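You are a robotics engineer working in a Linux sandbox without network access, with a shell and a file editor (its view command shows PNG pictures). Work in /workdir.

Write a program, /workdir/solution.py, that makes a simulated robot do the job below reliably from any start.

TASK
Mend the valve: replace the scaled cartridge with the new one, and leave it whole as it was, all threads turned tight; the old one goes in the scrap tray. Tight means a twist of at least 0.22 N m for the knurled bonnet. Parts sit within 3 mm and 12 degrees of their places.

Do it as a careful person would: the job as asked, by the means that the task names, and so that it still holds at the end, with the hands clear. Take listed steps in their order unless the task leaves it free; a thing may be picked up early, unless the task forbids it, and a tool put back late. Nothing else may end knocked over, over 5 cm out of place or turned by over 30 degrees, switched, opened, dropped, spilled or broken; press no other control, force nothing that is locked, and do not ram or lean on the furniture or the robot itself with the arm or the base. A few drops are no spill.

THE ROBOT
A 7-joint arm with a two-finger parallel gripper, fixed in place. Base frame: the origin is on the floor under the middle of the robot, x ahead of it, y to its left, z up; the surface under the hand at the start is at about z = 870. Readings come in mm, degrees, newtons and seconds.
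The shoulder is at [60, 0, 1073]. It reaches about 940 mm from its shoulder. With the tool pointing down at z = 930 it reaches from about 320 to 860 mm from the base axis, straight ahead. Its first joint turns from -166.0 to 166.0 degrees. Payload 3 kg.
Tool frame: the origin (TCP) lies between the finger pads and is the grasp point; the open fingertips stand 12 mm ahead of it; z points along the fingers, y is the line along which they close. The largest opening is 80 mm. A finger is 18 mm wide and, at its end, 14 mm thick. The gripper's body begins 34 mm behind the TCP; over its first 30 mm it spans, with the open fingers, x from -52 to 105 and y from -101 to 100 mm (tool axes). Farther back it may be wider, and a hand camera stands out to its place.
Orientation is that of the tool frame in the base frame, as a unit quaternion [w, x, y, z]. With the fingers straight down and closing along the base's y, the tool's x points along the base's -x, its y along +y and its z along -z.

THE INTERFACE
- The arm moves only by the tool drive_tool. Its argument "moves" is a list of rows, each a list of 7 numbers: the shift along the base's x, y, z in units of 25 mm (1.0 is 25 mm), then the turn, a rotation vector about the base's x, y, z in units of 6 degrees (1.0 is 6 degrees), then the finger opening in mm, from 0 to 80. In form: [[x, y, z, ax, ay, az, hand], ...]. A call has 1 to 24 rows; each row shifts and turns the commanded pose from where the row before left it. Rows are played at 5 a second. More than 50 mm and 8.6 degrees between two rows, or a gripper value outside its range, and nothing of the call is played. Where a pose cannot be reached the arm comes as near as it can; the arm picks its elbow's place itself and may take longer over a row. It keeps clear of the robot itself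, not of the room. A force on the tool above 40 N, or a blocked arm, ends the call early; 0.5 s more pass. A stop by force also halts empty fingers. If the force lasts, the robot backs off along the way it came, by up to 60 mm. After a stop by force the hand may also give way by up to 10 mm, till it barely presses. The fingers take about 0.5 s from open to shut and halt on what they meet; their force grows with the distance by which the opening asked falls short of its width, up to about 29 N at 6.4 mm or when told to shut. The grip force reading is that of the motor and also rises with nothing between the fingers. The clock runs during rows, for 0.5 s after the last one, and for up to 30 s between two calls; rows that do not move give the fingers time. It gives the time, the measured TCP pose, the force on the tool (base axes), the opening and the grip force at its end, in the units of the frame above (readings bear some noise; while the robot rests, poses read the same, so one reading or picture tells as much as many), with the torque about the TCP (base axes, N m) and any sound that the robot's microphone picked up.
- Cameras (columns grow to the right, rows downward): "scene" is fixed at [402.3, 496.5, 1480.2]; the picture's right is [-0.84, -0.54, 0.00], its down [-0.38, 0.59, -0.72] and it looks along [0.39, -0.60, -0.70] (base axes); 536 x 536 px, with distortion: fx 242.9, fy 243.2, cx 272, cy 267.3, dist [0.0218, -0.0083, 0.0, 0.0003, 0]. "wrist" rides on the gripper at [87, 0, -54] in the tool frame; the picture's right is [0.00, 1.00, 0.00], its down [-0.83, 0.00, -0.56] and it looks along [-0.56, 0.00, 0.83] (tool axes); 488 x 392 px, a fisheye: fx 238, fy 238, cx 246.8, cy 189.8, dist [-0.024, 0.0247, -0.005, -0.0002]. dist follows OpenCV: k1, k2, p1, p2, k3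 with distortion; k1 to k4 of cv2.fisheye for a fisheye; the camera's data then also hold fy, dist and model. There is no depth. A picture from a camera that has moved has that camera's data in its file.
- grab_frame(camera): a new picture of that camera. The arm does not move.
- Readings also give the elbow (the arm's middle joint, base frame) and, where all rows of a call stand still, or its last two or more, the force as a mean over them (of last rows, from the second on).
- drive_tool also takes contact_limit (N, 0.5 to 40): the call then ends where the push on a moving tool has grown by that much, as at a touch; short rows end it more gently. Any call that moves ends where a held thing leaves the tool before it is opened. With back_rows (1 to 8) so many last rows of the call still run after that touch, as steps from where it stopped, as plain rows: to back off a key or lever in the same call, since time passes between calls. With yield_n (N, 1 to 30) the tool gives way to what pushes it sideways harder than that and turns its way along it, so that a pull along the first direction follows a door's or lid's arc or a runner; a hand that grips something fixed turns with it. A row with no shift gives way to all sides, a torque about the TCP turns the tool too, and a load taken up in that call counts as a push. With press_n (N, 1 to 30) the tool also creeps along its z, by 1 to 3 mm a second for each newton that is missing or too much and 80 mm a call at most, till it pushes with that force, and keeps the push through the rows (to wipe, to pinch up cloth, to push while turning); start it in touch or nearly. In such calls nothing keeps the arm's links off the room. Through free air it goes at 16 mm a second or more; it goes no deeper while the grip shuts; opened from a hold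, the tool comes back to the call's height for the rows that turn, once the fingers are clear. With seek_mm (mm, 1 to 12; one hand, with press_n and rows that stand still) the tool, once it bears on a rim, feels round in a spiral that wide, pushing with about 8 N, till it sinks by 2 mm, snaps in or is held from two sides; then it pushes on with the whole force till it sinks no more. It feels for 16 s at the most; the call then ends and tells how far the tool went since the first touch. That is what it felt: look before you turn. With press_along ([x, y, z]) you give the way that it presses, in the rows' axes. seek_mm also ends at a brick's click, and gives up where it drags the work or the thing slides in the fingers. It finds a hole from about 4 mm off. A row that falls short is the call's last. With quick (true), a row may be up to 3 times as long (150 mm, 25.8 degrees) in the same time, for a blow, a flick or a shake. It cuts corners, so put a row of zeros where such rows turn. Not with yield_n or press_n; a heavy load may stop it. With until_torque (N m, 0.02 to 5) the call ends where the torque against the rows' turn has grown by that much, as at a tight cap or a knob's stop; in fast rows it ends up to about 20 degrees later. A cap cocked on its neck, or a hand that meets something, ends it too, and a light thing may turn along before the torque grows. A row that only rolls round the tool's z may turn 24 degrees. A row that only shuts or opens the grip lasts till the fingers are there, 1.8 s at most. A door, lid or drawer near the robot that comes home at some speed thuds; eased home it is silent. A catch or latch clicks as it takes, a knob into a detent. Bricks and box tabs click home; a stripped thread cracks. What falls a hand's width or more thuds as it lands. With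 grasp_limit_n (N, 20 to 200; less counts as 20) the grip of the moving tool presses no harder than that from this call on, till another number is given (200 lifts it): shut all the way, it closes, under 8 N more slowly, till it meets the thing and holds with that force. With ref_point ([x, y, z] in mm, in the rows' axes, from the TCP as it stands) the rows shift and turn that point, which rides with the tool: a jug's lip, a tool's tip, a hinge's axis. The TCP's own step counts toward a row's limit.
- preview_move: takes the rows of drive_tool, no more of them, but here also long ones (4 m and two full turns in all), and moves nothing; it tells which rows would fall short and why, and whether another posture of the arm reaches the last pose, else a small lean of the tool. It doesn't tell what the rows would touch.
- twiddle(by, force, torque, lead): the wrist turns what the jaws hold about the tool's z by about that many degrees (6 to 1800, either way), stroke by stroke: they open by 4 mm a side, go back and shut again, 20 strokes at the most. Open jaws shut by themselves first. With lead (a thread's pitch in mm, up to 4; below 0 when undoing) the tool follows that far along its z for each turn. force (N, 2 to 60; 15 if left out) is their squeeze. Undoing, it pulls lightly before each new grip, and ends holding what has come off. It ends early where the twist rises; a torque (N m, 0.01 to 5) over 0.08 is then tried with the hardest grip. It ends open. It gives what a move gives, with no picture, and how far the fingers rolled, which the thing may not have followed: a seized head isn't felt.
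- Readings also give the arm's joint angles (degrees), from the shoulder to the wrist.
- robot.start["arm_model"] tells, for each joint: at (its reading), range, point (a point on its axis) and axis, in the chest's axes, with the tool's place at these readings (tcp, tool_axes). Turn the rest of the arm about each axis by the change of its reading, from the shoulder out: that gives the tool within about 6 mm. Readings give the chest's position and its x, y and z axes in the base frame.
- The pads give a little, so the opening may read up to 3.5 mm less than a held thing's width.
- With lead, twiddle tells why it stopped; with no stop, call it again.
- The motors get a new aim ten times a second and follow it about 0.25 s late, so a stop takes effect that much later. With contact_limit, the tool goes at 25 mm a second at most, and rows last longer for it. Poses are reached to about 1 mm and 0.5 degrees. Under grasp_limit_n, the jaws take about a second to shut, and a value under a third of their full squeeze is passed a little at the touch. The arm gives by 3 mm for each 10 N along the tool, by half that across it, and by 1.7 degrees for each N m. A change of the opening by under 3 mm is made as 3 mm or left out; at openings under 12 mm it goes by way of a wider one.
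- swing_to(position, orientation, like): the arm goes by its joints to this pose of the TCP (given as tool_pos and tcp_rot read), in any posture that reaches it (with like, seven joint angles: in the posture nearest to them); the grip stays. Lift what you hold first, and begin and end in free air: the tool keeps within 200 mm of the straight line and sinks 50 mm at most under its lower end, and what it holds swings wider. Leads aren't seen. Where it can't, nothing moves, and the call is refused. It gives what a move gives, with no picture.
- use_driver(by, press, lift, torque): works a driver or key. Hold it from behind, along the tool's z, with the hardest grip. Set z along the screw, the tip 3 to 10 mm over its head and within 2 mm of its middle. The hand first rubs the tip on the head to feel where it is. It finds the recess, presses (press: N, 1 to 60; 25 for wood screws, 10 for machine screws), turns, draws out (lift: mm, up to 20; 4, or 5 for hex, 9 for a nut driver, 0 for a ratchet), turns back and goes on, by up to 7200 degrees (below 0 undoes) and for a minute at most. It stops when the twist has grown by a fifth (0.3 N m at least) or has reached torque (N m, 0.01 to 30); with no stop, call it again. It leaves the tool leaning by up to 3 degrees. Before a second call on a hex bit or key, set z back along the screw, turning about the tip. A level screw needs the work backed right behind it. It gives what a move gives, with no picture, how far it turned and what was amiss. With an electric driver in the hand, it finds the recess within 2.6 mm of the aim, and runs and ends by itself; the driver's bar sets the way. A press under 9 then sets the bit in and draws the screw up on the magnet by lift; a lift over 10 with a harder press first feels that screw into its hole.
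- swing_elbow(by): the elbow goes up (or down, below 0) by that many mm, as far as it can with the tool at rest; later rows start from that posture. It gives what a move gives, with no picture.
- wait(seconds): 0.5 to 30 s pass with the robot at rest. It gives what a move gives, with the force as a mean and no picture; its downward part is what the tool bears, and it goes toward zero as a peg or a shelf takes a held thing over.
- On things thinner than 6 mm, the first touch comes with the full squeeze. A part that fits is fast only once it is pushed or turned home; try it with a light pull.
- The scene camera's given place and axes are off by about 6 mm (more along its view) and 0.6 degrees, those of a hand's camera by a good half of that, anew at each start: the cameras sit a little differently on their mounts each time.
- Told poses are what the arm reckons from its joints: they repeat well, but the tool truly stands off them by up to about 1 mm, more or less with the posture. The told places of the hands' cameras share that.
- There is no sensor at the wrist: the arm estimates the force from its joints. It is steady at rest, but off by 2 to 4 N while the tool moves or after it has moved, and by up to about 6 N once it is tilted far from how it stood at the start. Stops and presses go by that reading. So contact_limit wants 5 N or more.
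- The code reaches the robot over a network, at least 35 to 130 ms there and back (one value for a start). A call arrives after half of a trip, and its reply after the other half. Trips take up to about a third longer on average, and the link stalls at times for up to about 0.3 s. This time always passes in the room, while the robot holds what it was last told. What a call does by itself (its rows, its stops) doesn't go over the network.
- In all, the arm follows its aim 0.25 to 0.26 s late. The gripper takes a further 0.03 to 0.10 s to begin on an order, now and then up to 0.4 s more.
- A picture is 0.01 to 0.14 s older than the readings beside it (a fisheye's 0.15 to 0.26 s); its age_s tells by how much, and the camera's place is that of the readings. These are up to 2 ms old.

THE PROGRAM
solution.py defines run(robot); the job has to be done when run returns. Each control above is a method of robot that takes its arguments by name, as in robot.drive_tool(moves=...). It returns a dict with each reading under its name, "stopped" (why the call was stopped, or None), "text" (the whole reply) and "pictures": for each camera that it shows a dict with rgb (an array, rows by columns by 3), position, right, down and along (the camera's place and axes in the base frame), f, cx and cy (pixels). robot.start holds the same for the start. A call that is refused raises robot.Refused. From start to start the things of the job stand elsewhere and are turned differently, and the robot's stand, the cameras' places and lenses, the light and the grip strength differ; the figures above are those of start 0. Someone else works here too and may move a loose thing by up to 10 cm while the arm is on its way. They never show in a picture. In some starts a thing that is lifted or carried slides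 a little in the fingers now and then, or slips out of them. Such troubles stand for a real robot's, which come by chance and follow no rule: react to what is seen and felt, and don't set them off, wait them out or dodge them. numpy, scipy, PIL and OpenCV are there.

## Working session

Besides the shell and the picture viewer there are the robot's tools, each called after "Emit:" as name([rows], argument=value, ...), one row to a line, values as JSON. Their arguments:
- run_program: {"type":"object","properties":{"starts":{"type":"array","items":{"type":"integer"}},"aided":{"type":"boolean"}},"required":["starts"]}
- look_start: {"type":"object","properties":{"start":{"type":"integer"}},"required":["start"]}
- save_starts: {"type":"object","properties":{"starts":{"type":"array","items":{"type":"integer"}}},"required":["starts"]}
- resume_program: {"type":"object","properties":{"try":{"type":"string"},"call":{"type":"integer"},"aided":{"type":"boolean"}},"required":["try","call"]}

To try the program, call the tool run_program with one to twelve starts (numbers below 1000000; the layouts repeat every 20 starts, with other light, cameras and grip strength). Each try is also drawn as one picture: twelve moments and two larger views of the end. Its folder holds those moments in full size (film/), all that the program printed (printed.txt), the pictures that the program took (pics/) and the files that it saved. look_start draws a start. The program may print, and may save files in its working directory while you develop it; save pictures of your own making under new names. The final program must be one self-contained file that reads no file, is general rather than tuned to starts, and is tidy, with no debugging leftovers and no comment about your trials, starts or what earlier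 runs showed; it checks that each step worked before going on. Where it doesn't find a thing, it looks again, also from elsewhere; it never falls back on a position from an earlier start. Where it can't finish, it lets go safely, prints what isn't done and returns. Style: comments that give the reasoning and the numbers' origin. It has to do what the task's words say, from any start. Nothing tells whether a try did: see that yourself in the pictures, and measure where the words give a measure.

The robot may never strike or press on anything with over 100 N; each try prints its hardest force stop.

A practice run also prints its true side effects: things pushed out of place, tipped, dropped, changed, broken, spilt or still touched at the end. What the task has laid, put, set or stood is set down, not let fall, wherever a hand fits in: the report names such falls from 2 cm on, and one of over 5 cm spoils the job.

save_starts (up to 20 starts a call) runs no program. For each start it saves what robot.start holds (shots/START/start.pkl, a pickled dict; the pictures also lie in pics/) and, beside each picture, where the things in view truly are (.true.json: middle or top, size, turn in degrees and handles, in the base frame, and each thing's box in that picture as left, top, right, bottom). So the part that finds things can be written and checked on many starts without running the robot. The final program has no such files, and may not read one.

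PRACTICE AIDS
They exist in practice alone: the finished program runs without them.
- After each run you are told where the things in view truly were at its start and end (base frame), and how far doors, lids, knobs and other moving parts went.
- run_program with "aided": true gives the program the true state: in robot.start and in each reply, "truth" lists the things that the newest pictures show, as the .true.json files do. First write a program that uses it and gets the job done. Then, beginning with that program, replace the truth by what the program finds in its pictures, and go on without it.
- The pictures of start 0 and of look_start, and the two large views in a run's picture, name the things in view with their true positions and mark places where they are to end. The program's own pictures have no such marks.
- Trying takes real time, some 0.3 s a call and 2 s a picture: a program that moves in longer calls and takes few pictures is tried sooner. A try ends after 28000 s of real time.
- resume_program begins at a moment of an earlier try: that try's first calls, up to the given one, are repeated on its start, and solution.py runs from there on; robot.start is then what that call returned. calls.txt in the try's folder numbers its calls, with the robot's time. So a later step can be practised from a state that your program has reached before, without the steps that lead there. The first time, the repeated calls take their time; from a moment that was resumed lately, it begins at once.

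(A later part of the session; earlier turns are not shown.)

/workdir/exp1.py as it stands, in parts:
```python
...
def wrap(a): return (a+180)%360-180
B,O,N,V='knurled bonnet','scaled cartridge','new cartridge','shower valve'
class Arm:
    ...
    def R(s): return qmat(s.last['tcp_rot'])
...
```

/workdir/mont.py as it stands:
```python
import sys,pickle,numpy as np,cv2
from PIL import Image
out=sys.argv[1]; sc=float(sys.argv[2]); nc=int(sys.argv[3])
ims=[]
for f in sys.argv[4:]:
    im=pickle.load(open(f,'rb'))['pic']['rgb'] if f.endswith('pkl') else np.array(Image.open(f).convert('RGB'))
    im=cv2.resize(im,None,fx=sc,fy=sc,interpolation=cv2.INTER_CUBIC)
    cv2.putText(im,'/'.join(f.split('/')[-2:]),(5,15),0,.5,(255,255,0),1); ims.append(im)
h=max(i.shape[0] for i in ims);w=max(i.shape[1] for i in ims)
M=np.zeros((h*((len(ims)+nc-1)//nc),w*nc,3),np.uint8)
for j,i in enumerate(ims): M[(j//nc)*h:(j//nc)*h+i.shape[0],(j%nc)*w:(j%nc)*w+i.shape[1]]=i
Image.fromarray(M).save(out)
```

```bash
cd /workdir && cut -c1-260 runs/013_start5/log.txt | sed 's/\.0,/,/g; s/\.0\]/]/g' | sed -n '40,75p;98,130p'
```

```text
stroke 5 984
55.9 1 {} p [605.2, 224.4, 975.5] yaw -39.8 F [0.79, -0.1, -1.72] Mz -0.18 w 50.6 j [-4, 61] B [605, 225, 978] 156.0 0 V [605, 225, 920] -89.0  
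58.4 10 {} p [604.8, 224.4, 976.5] yaw 152.5 F [0.44, 0.76, 1.81] Mz -0.28 w 50.6 j [16, -127] B [605, 225, 980] -12.0 0 V [605, 225, 920] -89.0  
59.4 1 {} p [604.8, 224.5, 975.1] yaw 152.6 F [1.11, 1.22, 0.44] Mz -0.32 w 63.6 j [16, -127] B [605, 225, 980] -12.0 0 V [605, 225, 920] -89.0  
60.1 1 {} p [604.8, 224.4, 976.5] yaw 152.5 F [0.7, 3, -1.3] Mz -0.3 w 63.6 j [16, -127] B [605, 225, 980] -12.0 0 V [605, 225, 920] -89.0  
62.5 9 {} p [605, 225, 976.4] yaw -39.6 F [0.1, -0.1, 0.5] Mz -0.13 w 63.6 j [-5, 61] B [605, 225, 980] -12.0 0 V [605, 225, 920] -89.0  
stroke 6 1176
64.0 1 {} p [604.9, 224.8, 976.4] yaw -39.6 F [0.46, 0.03, 0.48] Mz -0.2 w 50.7 j [-5, 61] B [605, 225, 980] -11.0 0 V [605, 225, 920] -89.0  
66.5 10 {} p [605.3, 224.7, 977.2] yaw 152.3 F [-0.32, 0.86, 1.42] Mz -0.11 w 50.7 j [15, -127] B [605, 225, 981] -179.0 0 V [605, 225, 920] -89.0  
67.5 1 {} p [605.1, 224.5, 976.2] yaw 152.3 F [-0.06, 0.8, 0.25] Mz -0.05 w 63.7 j [15, -127] B [605, 225, 981] -179.0 0 V [605, 225, 920] -89.0  
68.2 1 {} p [605.1, 224.6, 977.3] yaw 152.3 F [0.8, 0.5, 0.8] Mz -0.22 w 63.7 j [15, -127] B [605, 225, 981] -179.0 0 V [605, 225, 920] -89.0  
70.6 9 {} p [604.8, 224.8, 977.1] yaw -39.8 F [1.5, 2.5, 0.1] Mz -0.19 w 63.7 j [-3, 62] B [605, 225, 981] -179.0 0 V [605, 225, 920] -89.0  
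72.0 1 {} p [604.9, 224.8, 977.1] yaw -39.7 F [1.59, 2.72, -0.04] Mz -0.16 w 50.8 j [-3, 62] B [605, 225, 981] -179.0 0 V [605, 225, 920] -89.0  
fine 1392
74.4 5 {} p [604.9, 224.8, 977.3] yaw -15.7 F [1, 1.04, -1.63] Mz -0.04 w 50.8 j [0, 38] B [605, 225, 981] -155.0 0 V [605, 225, 920] -89.0  
fine 1416
76.0 5 {} p [604.9, 224.7, 977.4] yaw 8.3 F [0.12, 1.98, -2.68] Mz -0.18 w 50.8 j [2, 15] B [605, 225, 981] -131.0 0 V [605, 225, 920] -89.0  
fine 1440
77.5 5 {} p [604.9, 224.7, 977.5] yaw 32.6 F [-0.53, 1.01, -0.11] Mz -0.17 w 50.8 j [5, -9] B [605, 225, 981] -107.0 0 V [605, 225, 920] -89.0  
fine 1464
79.8 5 {} p [604.9, 224.5, 977.9] yaw 56.3 F [0.78, 0.85, 0.84] Mz -0.13 w 50.8 j [3, -33] B [605, 225, 982] -83.0 0 V [605, 225, 920] -89.0  
fine 1488
81.4 5 {} p [605, 224.6, 977.5] yaw 80.3 F [0.49, 0.09, -0.63] Mz -0.23 w 50.8 j [6, -57] B [605, 225, 981] -59.0 0 V [605, 225, 920] -89.0  
fine 1512
83.0 5 {} p [605, 224.8, 977.5] yaw 104.3 F [2.04, -1.59, -1.49] Mz -0.17 w 50.8 j [8, -80] B [605, 226, 981] -35.0 0 V [605, 225, 920] -89.0  
fine 1536
84.5 5 {} p [605.1, 224.7, 977.5] yaw 128.3 F [1.55, 1.1, 0.35] Mz -0.11 w 50.8 j [11, -104] B [605, 225, 981] -11.0 0 V [605, 225, 920] -89.0  
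fine 1560
86.1 5 {} p [605.1, 224.9, 977.5] yaw 152.3 F [0.91, 1.26, -0.43] Mz -0.16 w 50.8 j [14, -127] B [605, 226, 981] 13.0 0 V [605, 225, 920] -89.0  
87.8 6 {} p [605.2, 224.8, 982.2] yaw 152.3 F [0.37, 0.4, -1.19] Mz -0.19 w 50.8 j [14, -127] B [605, 226, 986] 13.0 0 V [605, 225, 920] -89.0  
89.8 7 {} p [604.5, 225, 1022.9] yaw 152.3 F [1.27, 0.09, -1.07] Mz -0.02 w 50.8 j [14, -128] B [604, 226, 1026] 13.0 0 V [605, 225, 920] -89.0  
91.0 3 {} p [604.3, 225, 1007.9] yaw 152.3 F [1.6, 0.9, -1] Mz -0.15 w 50.8 j [14, -128] B [604, 226, 1011] 13.0 0 V [605, 225, 920] -89.0  
95.0 20 {'contact_limit': 6} p [605.1, 224.9, 977.7] yaw 152.3 F [1.2, 1.2, -1.4] Mz -0.1 w 50.8 j [14, -127] B [605, 226, 981] 13.0 0 V [605, 226, 920] -89.0 stopped in row 17: the force on the tool changed by as much as was asked; the commanded p
96.2 3 {} p [605.1, 224.9, 977.7] yaw 152.3 F [1.23, 1.11, -1.29] Mz -0.1 w 50.8 j [14, -127] B [605, 226, 981] 13.0 0 V [605, 226, 920] -89.0  
on 0 0
96.9 1 {} p [605.1, 224.9, 977.7] yaw 152.3 F [1.26, 1.1, -1.26] Mz -0.1 w 50.8 j [14, -127] B [605, 226, 981] 13.0 0 V [605, 226, 920] -89.0  
on 4 768
129.5 1 {} p [604.6, 224.7, 972.9] yaw 152.3 F [0.27, 1.19, -1.13] Mz -0.19 w 50.6 j [17, -126] B [604, 225, 977] -35.0 0 V [604, 225, 920] -89.0  
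130.3 1 {} p [604.6, 224.7, 972.9] yaw 152.3 F [-0.2, 1, 1.1] Mz -0.18 w 50.6 j [17, -126] B [604, 225, 977] -35.0 0 V [604, 225, 920] -89.0  
132.8 10 {} p [605, 224.6, 972.3] yaw -39.6 F [0.88, 2.4, -1.07] Mz -0.15 w 50.6 j [-6, 61] B [604, 225, 976] 133.0 0 V [604, 225, 920] -89.0  
134.0 1 {} p [605, 224.7, 972.3] yaw -39.6 F [0.72, 2.66, -1.38] Mz -0.12 w 63.6 j [-6, 61] B [604, 225, 976] 133.0 0 V [604, 225, 920] -89.0  
136.3 9 {} p [605, 224.7, 972] yaw 152.6 F [1, 1.8, 0.4] Mz -0.15 w 63.6 j [15, -127] B [604, 225, 976] 133.0 0 V [604, 225, 920] -89.0  
on 5 960
137.8 1 {} p [605, 224.7, 972.1] yaw 152.6 F [1.02, 1.4, 0.51] Mz -0.17 w 50.9 j [15, -127] B [604, 225, 976] 134.0 0 V [604, 225, 920] -89.0  
138.5 1 {} p [605, 224.7, 972.1] yaw 152.6 F [0.5, 1.2, 2.7] Mz -0.17 w 50.9 j [15, -127] B [604, 225, 976] 134.0 0 V [604, 225, 920] -89.0  
141.1 10 {} p [604.6, 224.8, 971.1] yaw -39.8 F [0.06, 1.11, 0.22] Mz -0.16 w 50.9 j [-3, 62] B [604, 225, 975] -59.0 0 V [604, 225, 920] -89.0  
142.1 1 {} p [604.6, 224.8, 971] yaw -39.7 F [0.02, 1.05, -1.32] Mz -0.15 w 63.9 j [-3, 62] B [604, 225, 975] -59.0 0 V [604, 225, 920] -89.0  
144.4 9 {} p [604.6, 224.6, 970.9] yaw 152.6 F [2, 1.1, -2.8] Mz -0.2 w 63.9 j [14, -127] B [604, 225, 975] -59.0 0 V [604, 225, 920] -89.0  
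on 6 1152
145.9 1 {} p [604.5, 224.6, 970.9] yaw 152.5 F [1.82, 0.94, -2.22] Mz -0.14 w 50.4 j [14, -127] B [604, 225, 975] -59.0 0 V [604, 225, 920] -89.0  
146.6 1 {} p [604.6, 224.7, 970.9] yaw 152.5 F [-1.1, -0.1, 0.7] Mz -0.2 w 50.4 j [14, -127] B [604, 225, 975] -59.0 0 V [604, 225, 920] -89.0  
149.2 10 {} p [605.3, 224.4, 969.7] yaw -39.7 F [1.91, -0.13, -0.37] Mz -0.04 w 51.0 j [-5, 61] B [604, 225, 974] 116.0 0 V [604, 225, 920] -90.0  
150.1 1 {} p [605.3, 224.4, 969.7] yaw -39.7 F [2.04, 0.64, -1.33] Mz -0.08 w 64.0 j [-5, 61] B [604, 225, 974] 116.0 0 V [604, 225, 920] -90.0  
152.6 9 {} p [604.9, 224.5, 970.3] yaw 152.6 F [1, 0.1, -2] Mz -0.19 w 64.0 j [17, -127] B [604, 225, 974] 116.0 0 V [604, 225, 920] -90.0  
153.3 1 {} p [604.8, 224.5, 975.4] yaw 152.5 F [1.2, 0.6, -1.1] Mz -0.09 w 64.0 j [17, -127] B [604, 225, 974] 116.0 0 V [604, 225, 920] -90.0  
154.8 1 {} p [604.7, 224.3, 975.3] yaw 152.5 F [0.99, 0.92, 0.04] Mz -0.09 w 50.4 j [17, -127] B [604, 225, 974] 116.0 0 V [604, 225, 920] -90.0  
156.6 6 {'press_n': 12} p [604.7, 224.3, 975.3] yaw 152.5 F [-2.48, -0.73, 11.21] Mz -0.12 w 50.3 j [17, -127] B [604, 225, 974] 116.0 0 V [604, 225, 920] -90.0  
162.7 24 {'press_n': 12, 'until_torque': 0.3} p [604.5, 224.4, 974.8] yaw 80.5 F [-3.4, -1.7, 11.3] Mz -0.13 w 50.3 j [9, -56] B [604, 225, 973] 45.0 0 V [604, 225, 920] -90.0  
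turned 1415.949139185247
165.6 24 {'press_n': 12, 'until_torque': 0.3} p [604.8, 224.9, 974.6] yaw 50.4 F [1.9, 0.9, -0.6] Mz -0.38 w 50.0 j [6, -27] B [604, 225, 973] 17.0 0 V [604, 225, 920] -90.0 stopped in row 12: the torque grew by the amount asked; the commanded pose
turned 1446.0410987945318
167.1 5 {'press_n': 12} p [604.8, 224.9, 974.6] yaw 50.6 F [-2.9, -1.57, 12.64] Mz -0.21 w 50.0 j [6, -27] B [604, 225, 973] 17.0 0 V [604, 225, 920] -90.0  
168.9 3 {} p [604.8, 224.9, 974.6] yaw 50.6 F [1.02, 0.2, -0.57] Mz -0.25 w 64.0 j [6, -27] B [604, 225, 973] 17.0 0 V [604, 225, 920] -90.0  
170.0 3 {} p [604.6, 224.7, 1033.2] yaw 50.6 F [1.2, -0.1, -1.8] Mz -0.09 w 64.0 j [7, -27] B [604, 225, 973] 17.0 0 V [604, 225, 920] -90.0  
```

```bash
cd /workdir && grep stopped runs/013_start5/log.txt | sed 's/.*stopped/stopped/'; ls runs/013_start5/film runs/012_start3/film; python3 mont.py a.png 1.0 3 runs/012_start3/film/*.png 2>&1 | tail -1; python3 -c "
from PIL import Image; print(Image.open('/workdir/a.png').size)"
```

```text
stopped in row 17: the force on the tool changed by as much as was asked; the commanded pose now lies on the row's line, as far along as the tool got 
stopped in row 12: the torque grew by the amount asked; the commanded pose is now the measured one 
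runs/012_start3/film:
00_0s.png
01_6s.png
02_18s.png
03_24s.png
04_89s.png
05_170s.png
06_299s.png
07_318s.png
08_340s.png
09_360s.png
10_510s.png
11_523s.png

runs/013_start5/film:
00_0s.png
01_12s.png
02_30s.png
03_42s.png
04_54s.png
05_72s.png
06_83s.png
07_100s.png
08_112s.png
09_125s.png
10_149s.png
11_170s.png
(1920, 1600)
```

View /workdir/runs/013_start5/film.png

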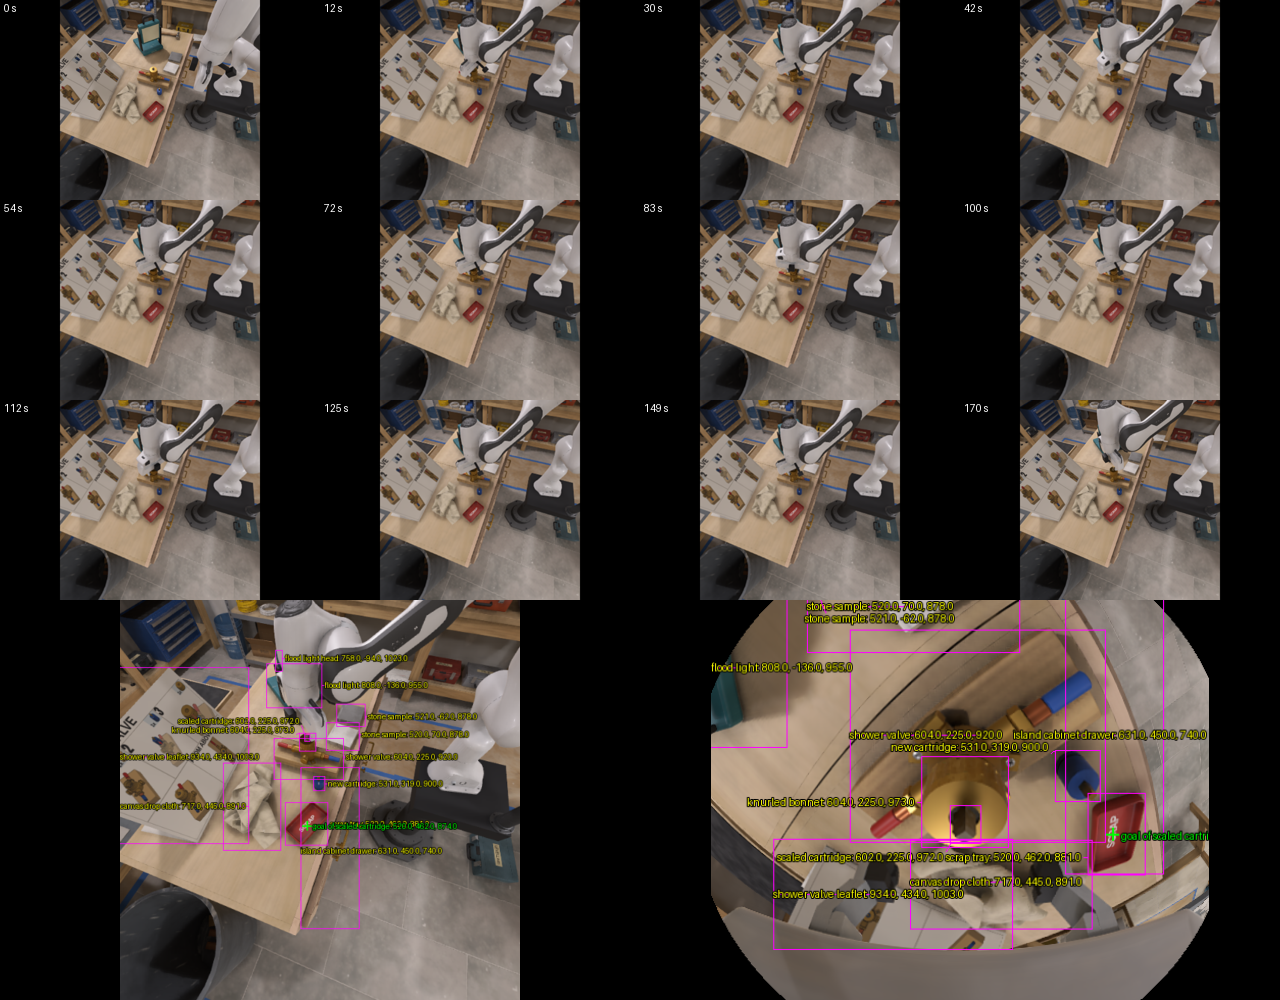

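```bash
cd /workdir && cat > handv.py <<'EOF'
import pickle,numpy as np,cv2
from PIL import Image
from scipy.spatial.transform import Rotation as Rot
ims=[]
for i in (0,4,5,6,15,17,3,19):
    s=pickle.load(open(f'shots/{i}/start.pkl','rb')); c=s['pictures']['scene']
    q=s['tcp_rot']; R=Rot.from_quat([q[1],q[2],q[3],q[0]]).as_matrix(); p=np.array(s['tool_pos'])
    M=np.array([c['right'],c['down'],c['along']])
    def pr(X):
        Y=(np.atleast_2d(X)@R.T+p-c['position'])@M.T
        return np.c_[c['cx']+c['f']*Y[:,0]/Y[:,2],c['cy']+c['fy']*Y[:,1]/Y[:,2]]
    u=pr([0,0,-50])[0]; k=4; h=60
    A=np.array([[k,0,-k*(u[0]-h)],[0,k,-k*(u[1]-h)]]); im=cv2.warpAffine(c['rgb'],A,(2*h*k,2*h*k),flags=cv2.INTER_CUBIC)
    B=np.array([[-52,-101,-34],[105,-101,-34],[105,100,-34],[-52,100,-34]],float)
    cv2.polylines(im,[np.int32((pr(B)-u+h)*k)],True,(0,255,0),1); cv2.circle(im,tuple(np.int32((pr([0,0,0])[0]-u+h)*k)),3,(255,0,0),-1)
    ims.append(im)
Image.fromarray(np.vstack([np.hstack(ims[:4]),np.hstack(ims[4:])])).save('a.png')
EOF
python3 handv.py
```

```text
(no output)
```

View /workdir/a.png

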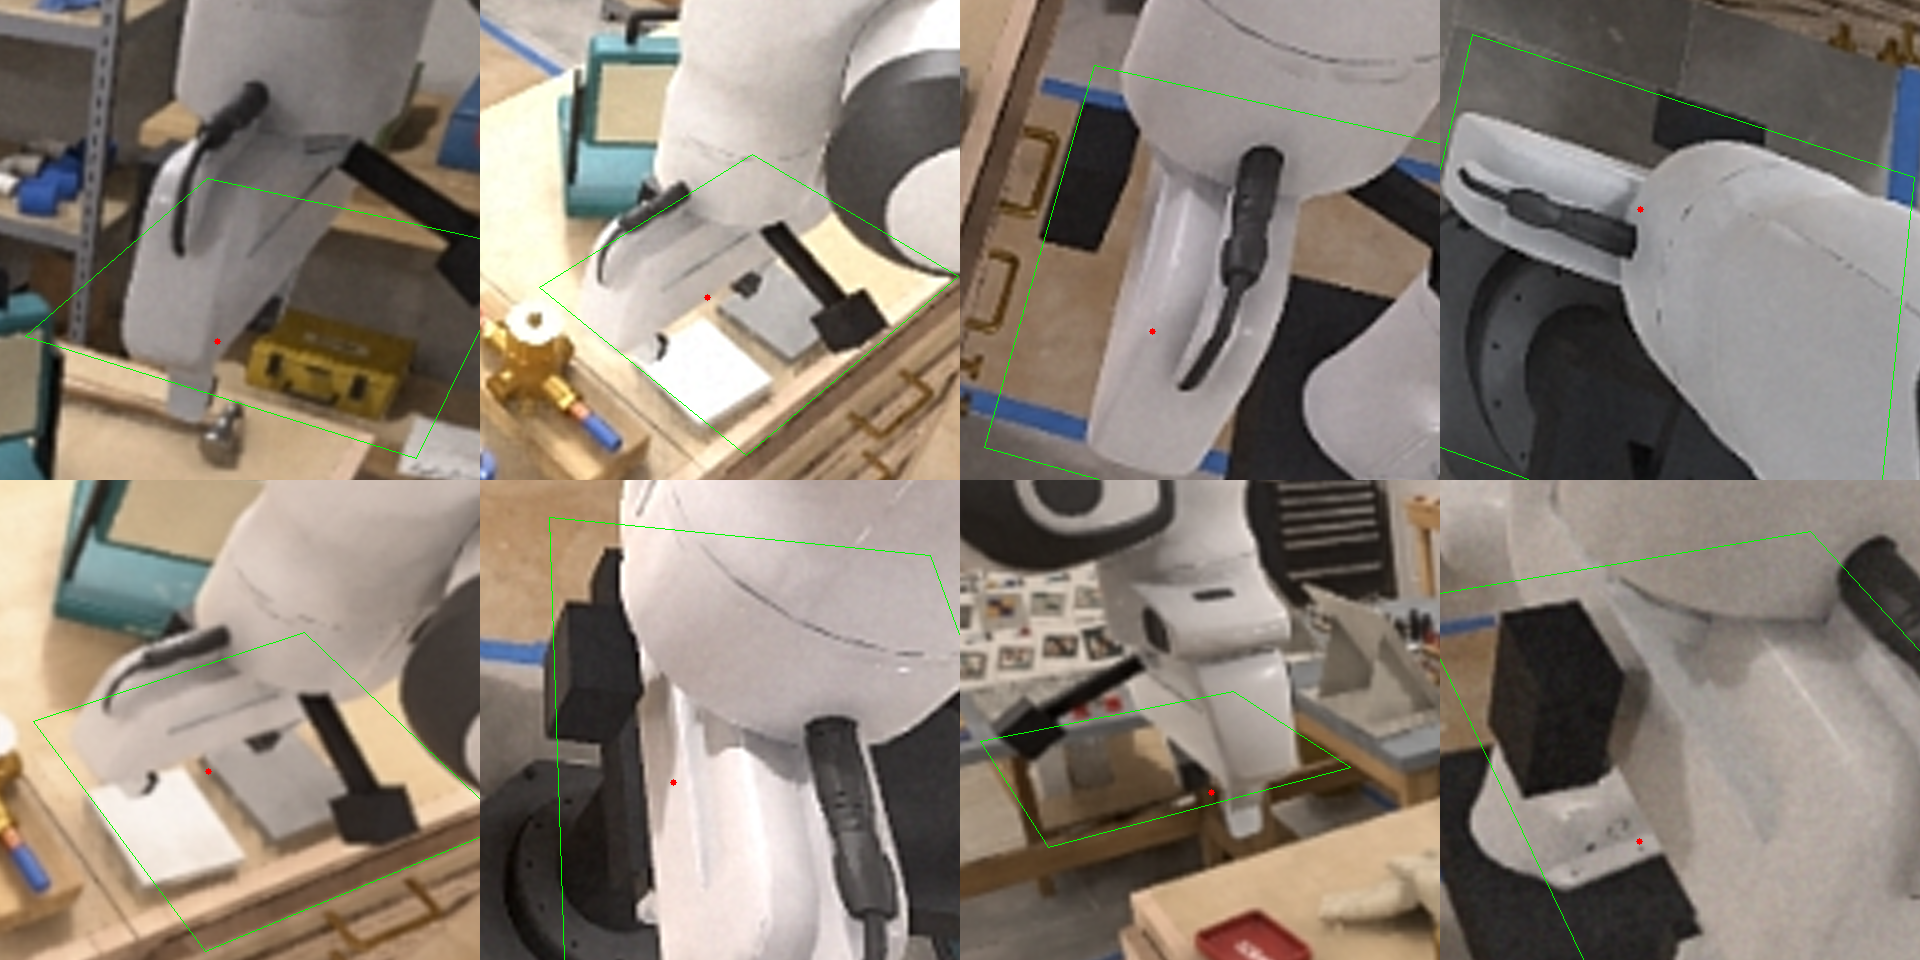

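```bash
cd /workdir && ls runs/012_start1 runs/012_start3 runs/011_start1 runs/007_start0 runs/008_start0 | tr '\n' ' '; python3 - <<'EOF'
import pickle
d=pickle.load(open('runs/012_start3/03_cal0.pkl','rb'))
print({k:v for k,v in d['pic'].items() if k!='rgb'})
EOF
python3 mont.py a.png 2.0 2 runs/012_start3/{03_cal0,13_n1,14_nheld,15_nin}.pkl
```

```text
runs/007_start0: calls.txt film film.png i0.pkl i1.pkl n0.pkl n1.pkl pics printed.txt solution.py t0.pkl t1.pkl v1.pkl v2.pkl v3.pkl v4.pkl  runs/008_start0: b0.pkl b1.pkl b2.pkl c0.pkl calls.txt film film.png pics printed.txt solution.py t0.pkl t1.pkl t2.pkl  runs/011_start1: 01_s0.pkl 02_s1.pkl 03_cal0.pkl 04_cal90.pkl 05_cal180.pkl 06_pre.pkl 07_bheld.pkl 08_open.pkl 09_lost.pkl 10_after.pkl calls.txt film film.png log.txt pics printed.txt solution.py  runs/012_start1: 01_s0.pkl 02_s1.pkl 03_cal0.pkl 04_cal90.pkl 05_cal180.pkl 06_pre.pkl 07_bheld.pkl 08_open.pkl 09_oheld.pkl 10_tray.pkl 11_scrapped.pkl 12_n0.pkl 13_n1.pkl 14_nheld.pkl 15_nin.pkl 16_bpark.pkl 17_lost.pkl 18_after.pkl calls.txt film film.png log.txt pics printed.txt solution.py  runs/012_start3: 01_s0.pkl 02_s1.pkl 03_cal0.pkl 04_cal90.pkl 05_cal180.pkl 06_pre.pkl 07_bheld.pkl 08_open.pkl 09_oheld.pkl 10_tray.pkl 11_scrapped.pkl 12_n0.pkl 13_n1.pkl 14_nheld.pkl 15_nin.pkl 16_bpark.pkl 17_bheld2.pkl 18_seated.pkl 19_end.pkl calls.txt film film.png log.txt pics printed.txt solution.py {'position': array([ 518.4,  224.4, 1092.3]), 'right': array([-5.e-04,  1.e+00, -1.e-04]), 'down': array([8.262e-01, 4.000e-04, 5.634e-01]), 'along': array([ 5.634e-01,  2.000e-04, -8.262e-01]), 'f': 238.0, 'cx': 246.8, 'cy': 189.8, 'fy': 238.0, 'dist': array([-0.024 ,  0.0247, -0.005 , -0.0002]), 'model': 'fisheye', 'age_s': 0.199}
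```

View /workdir/a.png

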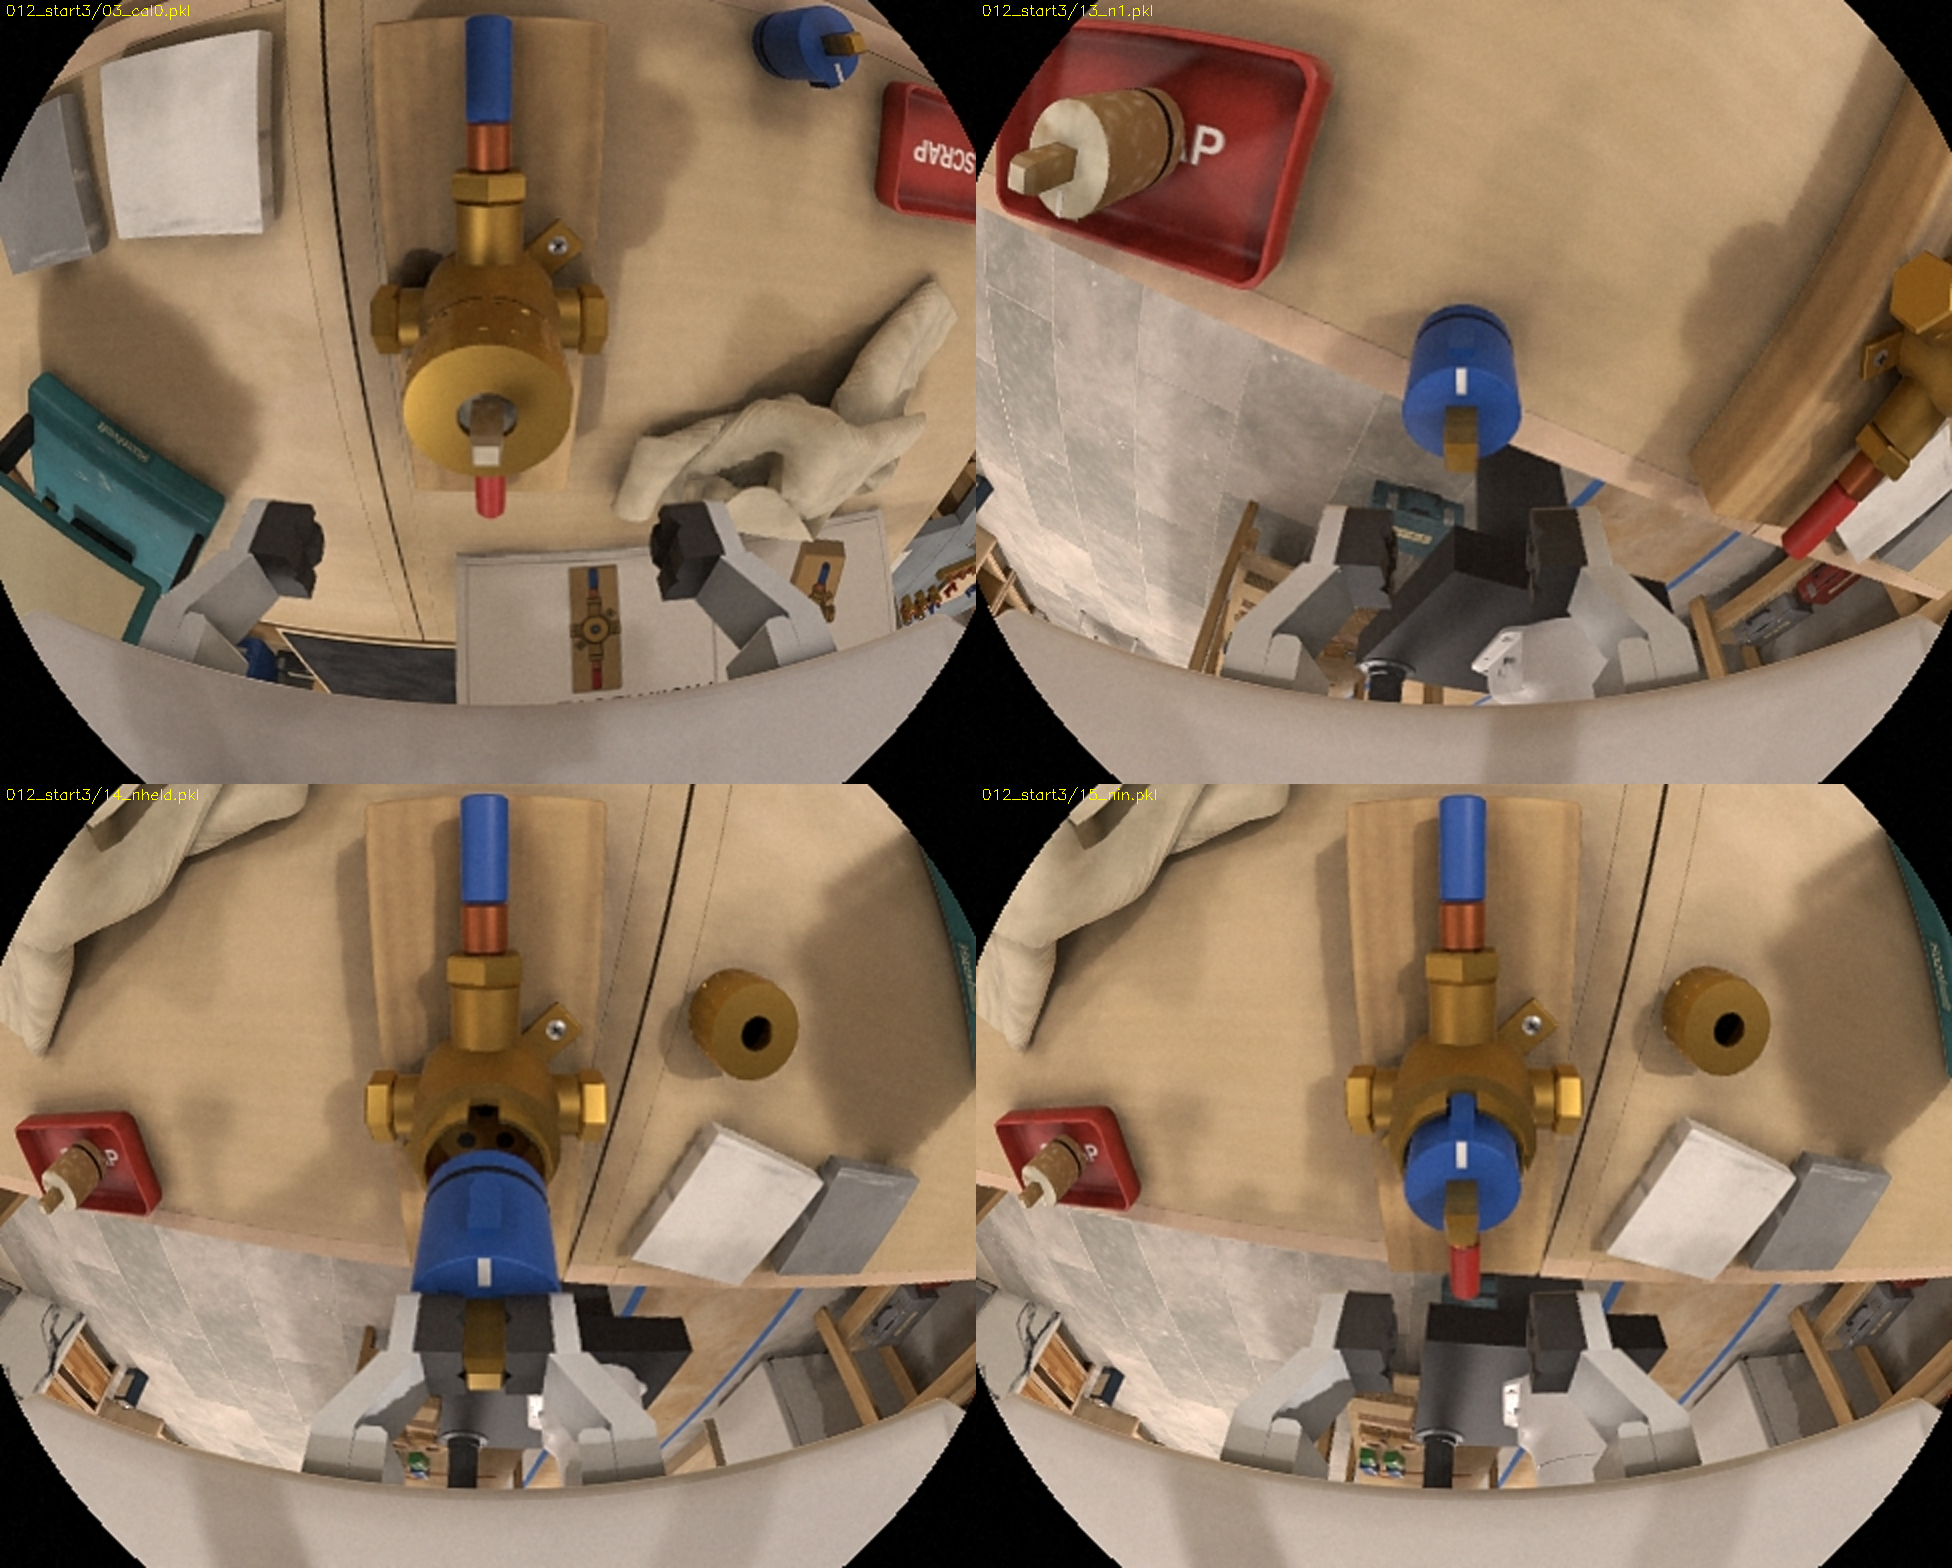

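```bash
cd /workdir && cat > geo.py <<'EOF'
import pickle,glob,numpy as np,cv2
from scipy.optimize import least_squares
from scipy.spatial.transform import Rotation as Rot
from scipy.ndimage import map_coordinates
def unit(v): return v/np.linalg.norm(v,axis=-1,keepdims=True)
def Rz(a): return Rot.from_euler('z',a,degrees=True).as_matrix()
class View:
    def __init__(s,pic):
        s.c=pic; s.rgb=pic['rgb'].astype(np.float32); s.A=np.array([pic['right'],pic['down'],pic['along']]); s.p=np.array(pic['position'])
        r,g,b=cv2.split(s.rgb); s.im={'blue':(b-r)[...,None],'red':(r-2*g)[...,None],'any':s.rgb}
    def pose(s,m): return Rot.from_rotvec(m[3:],degrees=True).as_matrix()@s.A, s.p+m[:3]@s.A
    def proj(s,X,m):
        A,p=s.pose(m); Y=(X-p)@A.T; r=np.hypot(Y[:,0],Y[:,1])+1e-9; t=np.arctan2(r,Y[:,2]); k=s.c['dist']; t2=t*t
        d=t*(1+t2*(k[0]+t2*(k[1]+t2*(k[2]+t2*k[3]))))/r
        return np.c_[s.c['cx']+s.c['f']*d*Y[:,0],s.c['cy']+s.c['fy']*d*Y[:,1]]
def outline(eye,a,b,r,mode):
    ax=unit(b-a); u=unit(np.cross(ax,eye-a)); v=np.cross(u,ax); lim=np.arccos(min(r/((eye-a)@v),1))
    n=int(r*2)+8; ph=(np.arange(n)+.5)/n*2*np.pi-np.pi; e=np.outer(np.cos(ph),v)+np.outer(np.sin(ph),u); side=abs(ph)<lim
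    X=[];T=[]
    for c,face,top in ((a,(eye-a)@ax<0,0),(b,(eye-b)@ax>0,1)):
        k={'hull':side!=face,'band':side,'top':np.full(n,bool(top)),'all':side|face}[mode]
        X.append(c+r*e[k]);T.append(np.cross(ax,e[k]))
    if lim>0 and mode!='top':
        m=int(np.linalg.norm(b-a)/3)
        for sg in (-1,1):
            X.append(a+np.outer((np.arange(m)+.5)/m,b-a)+r*(np.cos(lim)*v+sg*np.sin(lim)*u));T.append(np.tile(ax,(m,1)))
    return np.vstack(X),np.vstack(T)
def edges(im,uv,n,L):
    t=np.arange(-L-1,L+1.01,.5); P=uv[:,None]+n[:,None]*t[None,:,None]
    S=np.stack([map_coordinates(im[...,c],[P[...,1],P[...,0]],order=1,cval=np.nan) for c in range(im.shape[2])],-1)
    D=S[:,:-2]-S[:,2:]; G=np.nan_to_num(D[...,0] if im.shape[2]==1 else np.linalg.norm(D,axis=2))
    j=np.argmax(G[:,1:-1]*(1-.4*(t[2:-2]/L)**2),1)+1; i=np.arange(len(j)); a,b,c=G[i,j-1],G[i,j],G[i,j+1]
    ok=(b>=a)&(b>=c)&(b>6); d=t[j+1]+.25*(a-c)/np.minimum(a-2*b+c,-1e-6)
    return np.where(ok,d,0),np.where(ok,np.minimum(b/20,1),0)
EOF
cat > g1.py <<'EOF'
from geo import *
import sys
# geometry: sleeve inner, outer (blue), inner, outer (red), radius, height, bonnet radius
def cyls(g): return [(np.array([g[0],0,g[5]]),np.array([g[1],0,g[5]]),g[4],'band','blue'),(np.array([-g[2],0,g[5]]),np.array([-g[3],0,g[5]]),g[4],'band','red'),(np.array([0,0,959.]),np.array([0,0,987.]),g[6],'top','any')]
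for run in sorted(glob.glob('runs/012_*')):
    D=[pickle.load(open(f,'rb')) for f in sorted(glob.glob(run+'/0[1-5]*.pkl'))]; V=[View(d['pic']) for d in D]
    tv=D[2]['truth']['shower valve']['centre']
    x=np.r_[tv[0],tv[1],180,np.zeros(6),85,120,85,120,8,925,25.5]; x0=x.copy()
    sig=np.r_[9,9,9,3,3,3,.4,.4,.4,20,20,20,20,5,20,5]
    for L in (12,10,8,6,4,3,2,2):
        obs=[]
        for v in V:
            R=Rz(x[2]);t=np.r_[x[:2],0]; eye=R.T@(v.pose(x[3:9])[1]-t)
            for k,(a,b,r,mode,col) in enumerate(cyls(x[9:])):
                X,T=outline(eye,a,b,r,mode); ax=unit(b-a); s=(X-a)@ax/np.linalg.norm(b-a); e=(X-a-np.outer(s,b-a))/r
                uv=v.proj(X@R.T+t,x[3:9]); n=unit(v.proj((X+.1*T)@R.T+t,x[3:9])-uv)[:,::-1]*[1,-1]
                n*=np.sign(((uv-v.proj(((a+b)/2)[None]@R.T+t,x[3:9]))*n).sum(1))[:,None]
                d,w=edges(v.im[col],uv,n,L); obs.append((v,k,s,e,uv+n*d[:,None],n,w))
        def res(x):
            C=cyls(x[9:]);R=Rz(x[2]);t=np.r_[x[:2],0]
            return np.concatenate([w*((v.proj((C[k][0]+np.outer(s,C[k][1]-C[k][0])+C[k][2]*e)@R.T+t,x[3:9])-u)*n).sum(1) for v,k,s,e,u,n,w in obs]+[.5*(x-x0)/sig])
        x=least_squares(res,x,loss='cauchy',f_scale=L/5).x
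    r=res(x); print(run[-6:],np.round(x-np.r_[tv[:2],180,np.zeros(13)],2).tolist(),np.round(np.median(abs(r[r!=0])),2))
    if run.endswith('3'):
        ims=[]
        for v in V[1:]:
            im=cv2.resize(v.c['rgb'],None,fx=2,fy=2,interpolation=cv2.INTER_CUBIC)
            for vv,k,s,e,u,n,w in obs:
                if vv is v:
                    for p,ww in zip(u,w): cv2.circle(im,tuple(np.int32(p*2+1)),1,(0,255,0) if ww else (255,0,255),-1)
            ims.append(im)
        cv2.imwrite('a.png',np.vstack([np.hstack(ims[:2]),np.hstack(ims[2:])])[...,::-1])
EOF
time python3 g1.py
```

```text
start1 [0.64, -0.71, -0.02, 0.69, 2.49, 1.86, 0.02, -0.25, -0.31, 77.28, 114.46, 76.87, 114.56, 7.57, 923.6, 24.55] 0.14
start2 [1.48, -0.34, -0.06, -1.57, 2.38, -0.16, 0.48, -0.05, 0.37, 77.72, 114.95, 77.37, 115.87, 7.69, 923.16, 24.71] 0.18
start3 [0.49, -0.22, 0.15, 2.23, 1.69, -1.7, 0.03, -0.05, 0.14, 77.43, 114.94, 77.15, 115.22, 7.65, 922.97, 24.56] 0.15
start4 [0.79, 0.04, -0.1, -1.0, -3.78, -3.5, 0.34, -0.09, 0.09, 77.77, 115.57, 78.24, 116.33, 7.72, 922.41, 24.76] 0.15
start5 [-0.2, -0.77, 0.07, 0.66, 1.32, -5.79, 0.48, 0.41, 0.19, 77.1, 114.54, 76.86, 114.69, 7.61, 923.57, 24.55] 0.16
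start6 [0.42, -0.49, -0.04, 1.78, 0.36, 0.46, 0.01, 0.31, -0.21, 77.37, 114.83, 77.22, 114.92, 7.59, 922.98, 24.47] 0.16
start7 [0.39, 0.1, -0.16, -1.36, -0.47, -3.62, 0.18, -0.17, 0.02, 77.66, 115.55, 77.44, 115.49, 7.66, 922.68, 24.6] 0.15
start8 [-0.18, 0.77, -0.05, -3.21, -0.73, -0.01, 0.01, 0.28, 0.03, 77.27, 114.83, 77.04, 114.59, 7.57, 923.43, 24.52] 0.13
real	0m5.752s
user	0m10.675s
sys	0m0.194s
```

```bash
cd /workdir && cat > g2.py <<'EOF'
from geo import *
def genfit(V,cylf,x,sig,Ls,mount=None):
    x0=x.copy()
    M=(lambda x:x[-6:]) if mount is None else (lambda x:mount)
    for L in Ls:
        obs=[]
        for v in V:
            for k,(a,b,r,mode,col) in enumerate(cylf(x)):
                X,T=outline(v.pose(M(x))[1],a,b,r,mode); ax=unit(b-a); s=(X-a)@ax/np.linalg.norm(b-a); e=(X-a-np.outer(s,b-a))/r
                uv=v.proj(X,M(x)); n=unit(v.proj(X+.1*T,M(x))-uv)[:,::-1]*[1,-1]
                n*=np.sign(((uv-v.proj(((a+b)/2)[None],M(x)))*n).sum(1))[:,None]
                d,w=edges(v.im[col],uv,n,L); obs.append((v,k,s,e,uv+n*d[:,None],n,w))
        def res(x):
            C=cylf(x)
            return np.concatenate([w*((v.proj(C[k][0]+np.outer(s,C[k][1]-C[k][0])+C[k][2]*e,M(x))-u)*n).sum(1) for v,k,s,e,u,n,w in obs]+[.5*(x-x0)/sig])
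        x=least_squares(res,x,loss='cauchy',f_scale=L/5).x
    r=res(x); return x,np.median(abs(r[r!=0])),obs
def valve(x):
    d=Rz(x[2])[:,0]; c=np.r_[x[:2],923]
    return [(c+77.3*d,c+115*d,7.6,'band','blue'),(c-77.3*d,c-115*d,7.6,'band','red'),(c+[0,0,36],c+[0,0,64],24.6,'top','any')]
def ld(p): return [pickle.load(open(f,'rb')) for f in sorted(glob.glob(p))]
def rect(v,m,c,z,half,k=8):
    g=np.arange(-half,half,1/k); X=np.stack([*np.meshgrid(g+c[0],-g+c[1]),np.full((len(g),len(g)),z)],-1).reshape(-1,3)
    uv=v.proj(X,m).reshape(len(g),len(g),2).astype(np.float32); im=cv2.remap(v.c['rgb'],uv[...,0],uv[...,1],cv2.INTER_CUBIC)
    for t in range(-half,half+1,5): 
        cv2.circle(im,((t+half)*k,half*k),1,(0,255,0),-1);cv2.circle(im,(half*k,(t+half)*k),1,(0,255,0),-1)
    return im
if __name__=='__main__':
  mounts={}; ims=[]
  for run in sorted(glob.glob('runs/012_*')):
    D=ld(run+'/0[1-5]*.pkl'); V=[View(d['pic']) for d in D]; tv=D[2]['truth']['shower valve']['centre']
    x,e,_=genfit(V,valve,np.r_[tv[:2],180,np.zeros(6)],np.r_[9,9,9,3,3,3,.4,.4,.4],(12,10,8,6,4,3,2,2)); m=x[3:]; mounts[run]=m
    print(run[-6:],np.round(x[:3]-[*tv[:2],180],2),np.round(m,2),round(e,2))
    print('   single',[np.round(genfit([v],valve,x[:3].copy(),np.r_[9,9,9],(4,3,2),m)[0]-x[:3],1).tolist() for v in V])
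    n=D[2]['truth']['new cartridge']; V2=V[:3]
    for d in ld(run+'/*_n[01].pkl'):
        if d['truth']['new cartridge']['centre']==n['centre']: V2.append(View(d['pic']))
    y,e,_=genfit(V2,lambda y:[(np.r_[y[:2],y[2]],np.r_[y[:2],y[3]],y[4],'hull','blue')],np.r_[n['centre'][:2],870,912,17.3],np.r_[9,9,3,3,3],(6,4,3,2,2),m)
    off=Rz(n['yaw']-90)[:2,:2].T@(n['centre'][:2]-y[:2])
    print('   new',len(V2),np.round(off,1),np.round(y[2:],2),round(e,2),n['yaw']-90)
    if len(V2)>4: ims.append(rect(V2[-1],m,y[:2],912,30))
    Db=ld(run+'/*_open.pkl')+ld(run+'/*_oheld.pkl')+ld(run+'/*_bpark.pkl'); b=Db[0]['truth']['knurled bonnet']
    if b['tilt']==0:
        Vb=[View(d['pic']) for d in Db if d['truth']['knurled bonnet']['centre']==b['centre']]
        y,e,_=genfit(Vb,lambda y:[(np.r_[y[:2],y[2]],np.r_[y[:2],y[3]],y[4],'all','any'),(np.r_[y[:2],y[2]],np.r_[y[:2],y[3]],y[5],'top','any')],np.r_[b['centre'][:2],870,898,25,9],np.r_[9,9,3,3,3,3],(6,4,3,2,2),m)
        print('   bonnet',len(Vb),np.round(y[:2]-b['centre'][:2],1),np.round(y[2:],2),round(e,2))
        if len(Vb)>2: ims.append(rect(Vb[-1],m,y[:2],898,30))
  pickle.dump(mounts,open('mounts.pkl','wb'))
  ims=ims[:8]; ims+=[ims[0]*0]*(8-len(ims))
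  cv2.imwrite('a.png',np.vstack([np.hstack(ims[:4]),np.hstack(ims[4:])])[...,::-1])
EOF
python3 g2.py
```

```text
start1 [ 0.62 -0.65 -0.03] [ 0.67  2.44  1.66  0.02 -0.26 -0.33] 0.2
   single [[0.2, -0.2, -0.1], [-0.2, 0.3, 0.1], [-0.1, -0.1, 0.0], [0.0, 0.2, 0.0], [0.1, -0.1, -0.1]]
   new 5 [ 2.2 -1.1] [871.94 912.37  17.25] 0.18 -151.0
   bonnet 3 [ 0.6 -1. ] [869.06 897.67  24.57   8.67] 0.33
start2 [ 1.5  -0.34 -0.09] [-1.42  2.71  0.67  0.37 -0.01  0.34] 0.2
   single [[-0.1, 0.3, -0.0], [0.1, 0.1, 0.0], [-0.1, -0.1, -0.0], [0.4, 0.1, 0.1], [-0.1, -0.0, -0.0]]
   new 4 [ 1.5 -1.5] [870.23 910.6   17.29] 0.08 -85.0
   bonnet 2 [ 2.  -1.4] [868.35 896.88  25.32   8.31] 0.2
start3 [ 0.51 -0.2   0.13] [ 2.24  1.7  -1.65  0.04 -0.04  0.13] 0.17
   single [[0.0, 0.1, -0.1], [0.0, 0.0, 0.1], [0.1, -0.1, -0.0], [-0.2, 0.0, 0.1], [0.2, 0.1, -0.1]]
   new 5 [0.9 0. ] [871.03 911.04  17.38] 0.21 28.0
   bonnet 3 [1.8 0.3] [868.06 897.58  24.75   8.67] 0.26
start4 [ 0.9   0.01 -0.16] [-0.88 -3.52 -2.59  0.3  -0.04  0.07] 0.2
   single [[-0.2, 0.4, -0.0], [0.5, -0.4, 0.1], [-0.2, 0.2, 0.1], [0.2, -0.0, 0.0], [-0.2, 0.0, -0.1]]
   new 4 [2.4 0.2] [871.81 911.76  17.15] 0.18 -188.0
   bonnet 2 [1.3 0.7] [869.55 898.1   24.89   8.36] 0.15
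start5 [-0.26 -0.73  0.08] [ 0.55  1.34 -5.98  0.45  0.38  0.2 ] 0.18
   single [[0.0, -0.0, -0.0], [-0.2, 0.3, 0.1], [0.0, -0.2, 0.1], [0.0, 0.1, 0.0], [0.1, -0.0, -0.1]]
   new 3 [ 2.5 -0.7] [870.08 911.59  17.13] 0.13 -249.0
   bonnet 3 [ 0.4 -0.7] [868.02 897.22  24.71   8.61] 0.32
start6 [ 0.43 -0.46 -0.06] [ 1.8   0.26  0.25  0.05  0.31 -0.22] 0.18
   single [[0.4, -0.1, 0.0], [0.0, 0.2, 0.1], [-0.1, -0.1, 0.0], [-0.1, 0.1, 0.0], [0.1, 0.0, -0.1]]
   new 3 [1.9 0.5] [871.28 912.15  17.  ] 0.15 49.0
   bonnet 2 [-1.4  1.7] [872.09 900.67  24.42   8.22] 0.15
start7 [ 0.41  0.07 -0.16] [-1.34 -0.44 -3.39  0.18 -0.15  0.03] 0.15
   single [[-0.1, 0.1, 0.0], [0.1, -0.2, 0.1], [-0.0, 0.0, 0.0], [-0.0, -0.0, -0.0], [0.0, 0.1, -0.1]]
   new 5 [1.7 0.4] [871.43 912.08  17.23] 0.16 -175.0
start8 [-0.2   0.79 -0.03] [-3.28 -0.83 -0.2   0.03  0.26  0.03] 0.15
   single [[0.1, -0.1, -0.0], [-0.1, 0.2, 0.1], [-0.1, -0.1, -0.0], [0.1, 0.2, -0.0], [0.1, -0.1, -0.0]]
   new 5 [0.9 0.7] [871.99 912.1   17.19] 0.13 -202.0
   bonnet 3 [0.3 0.1] [868.82 897.7   24.98   8.4 ] 0.29
```

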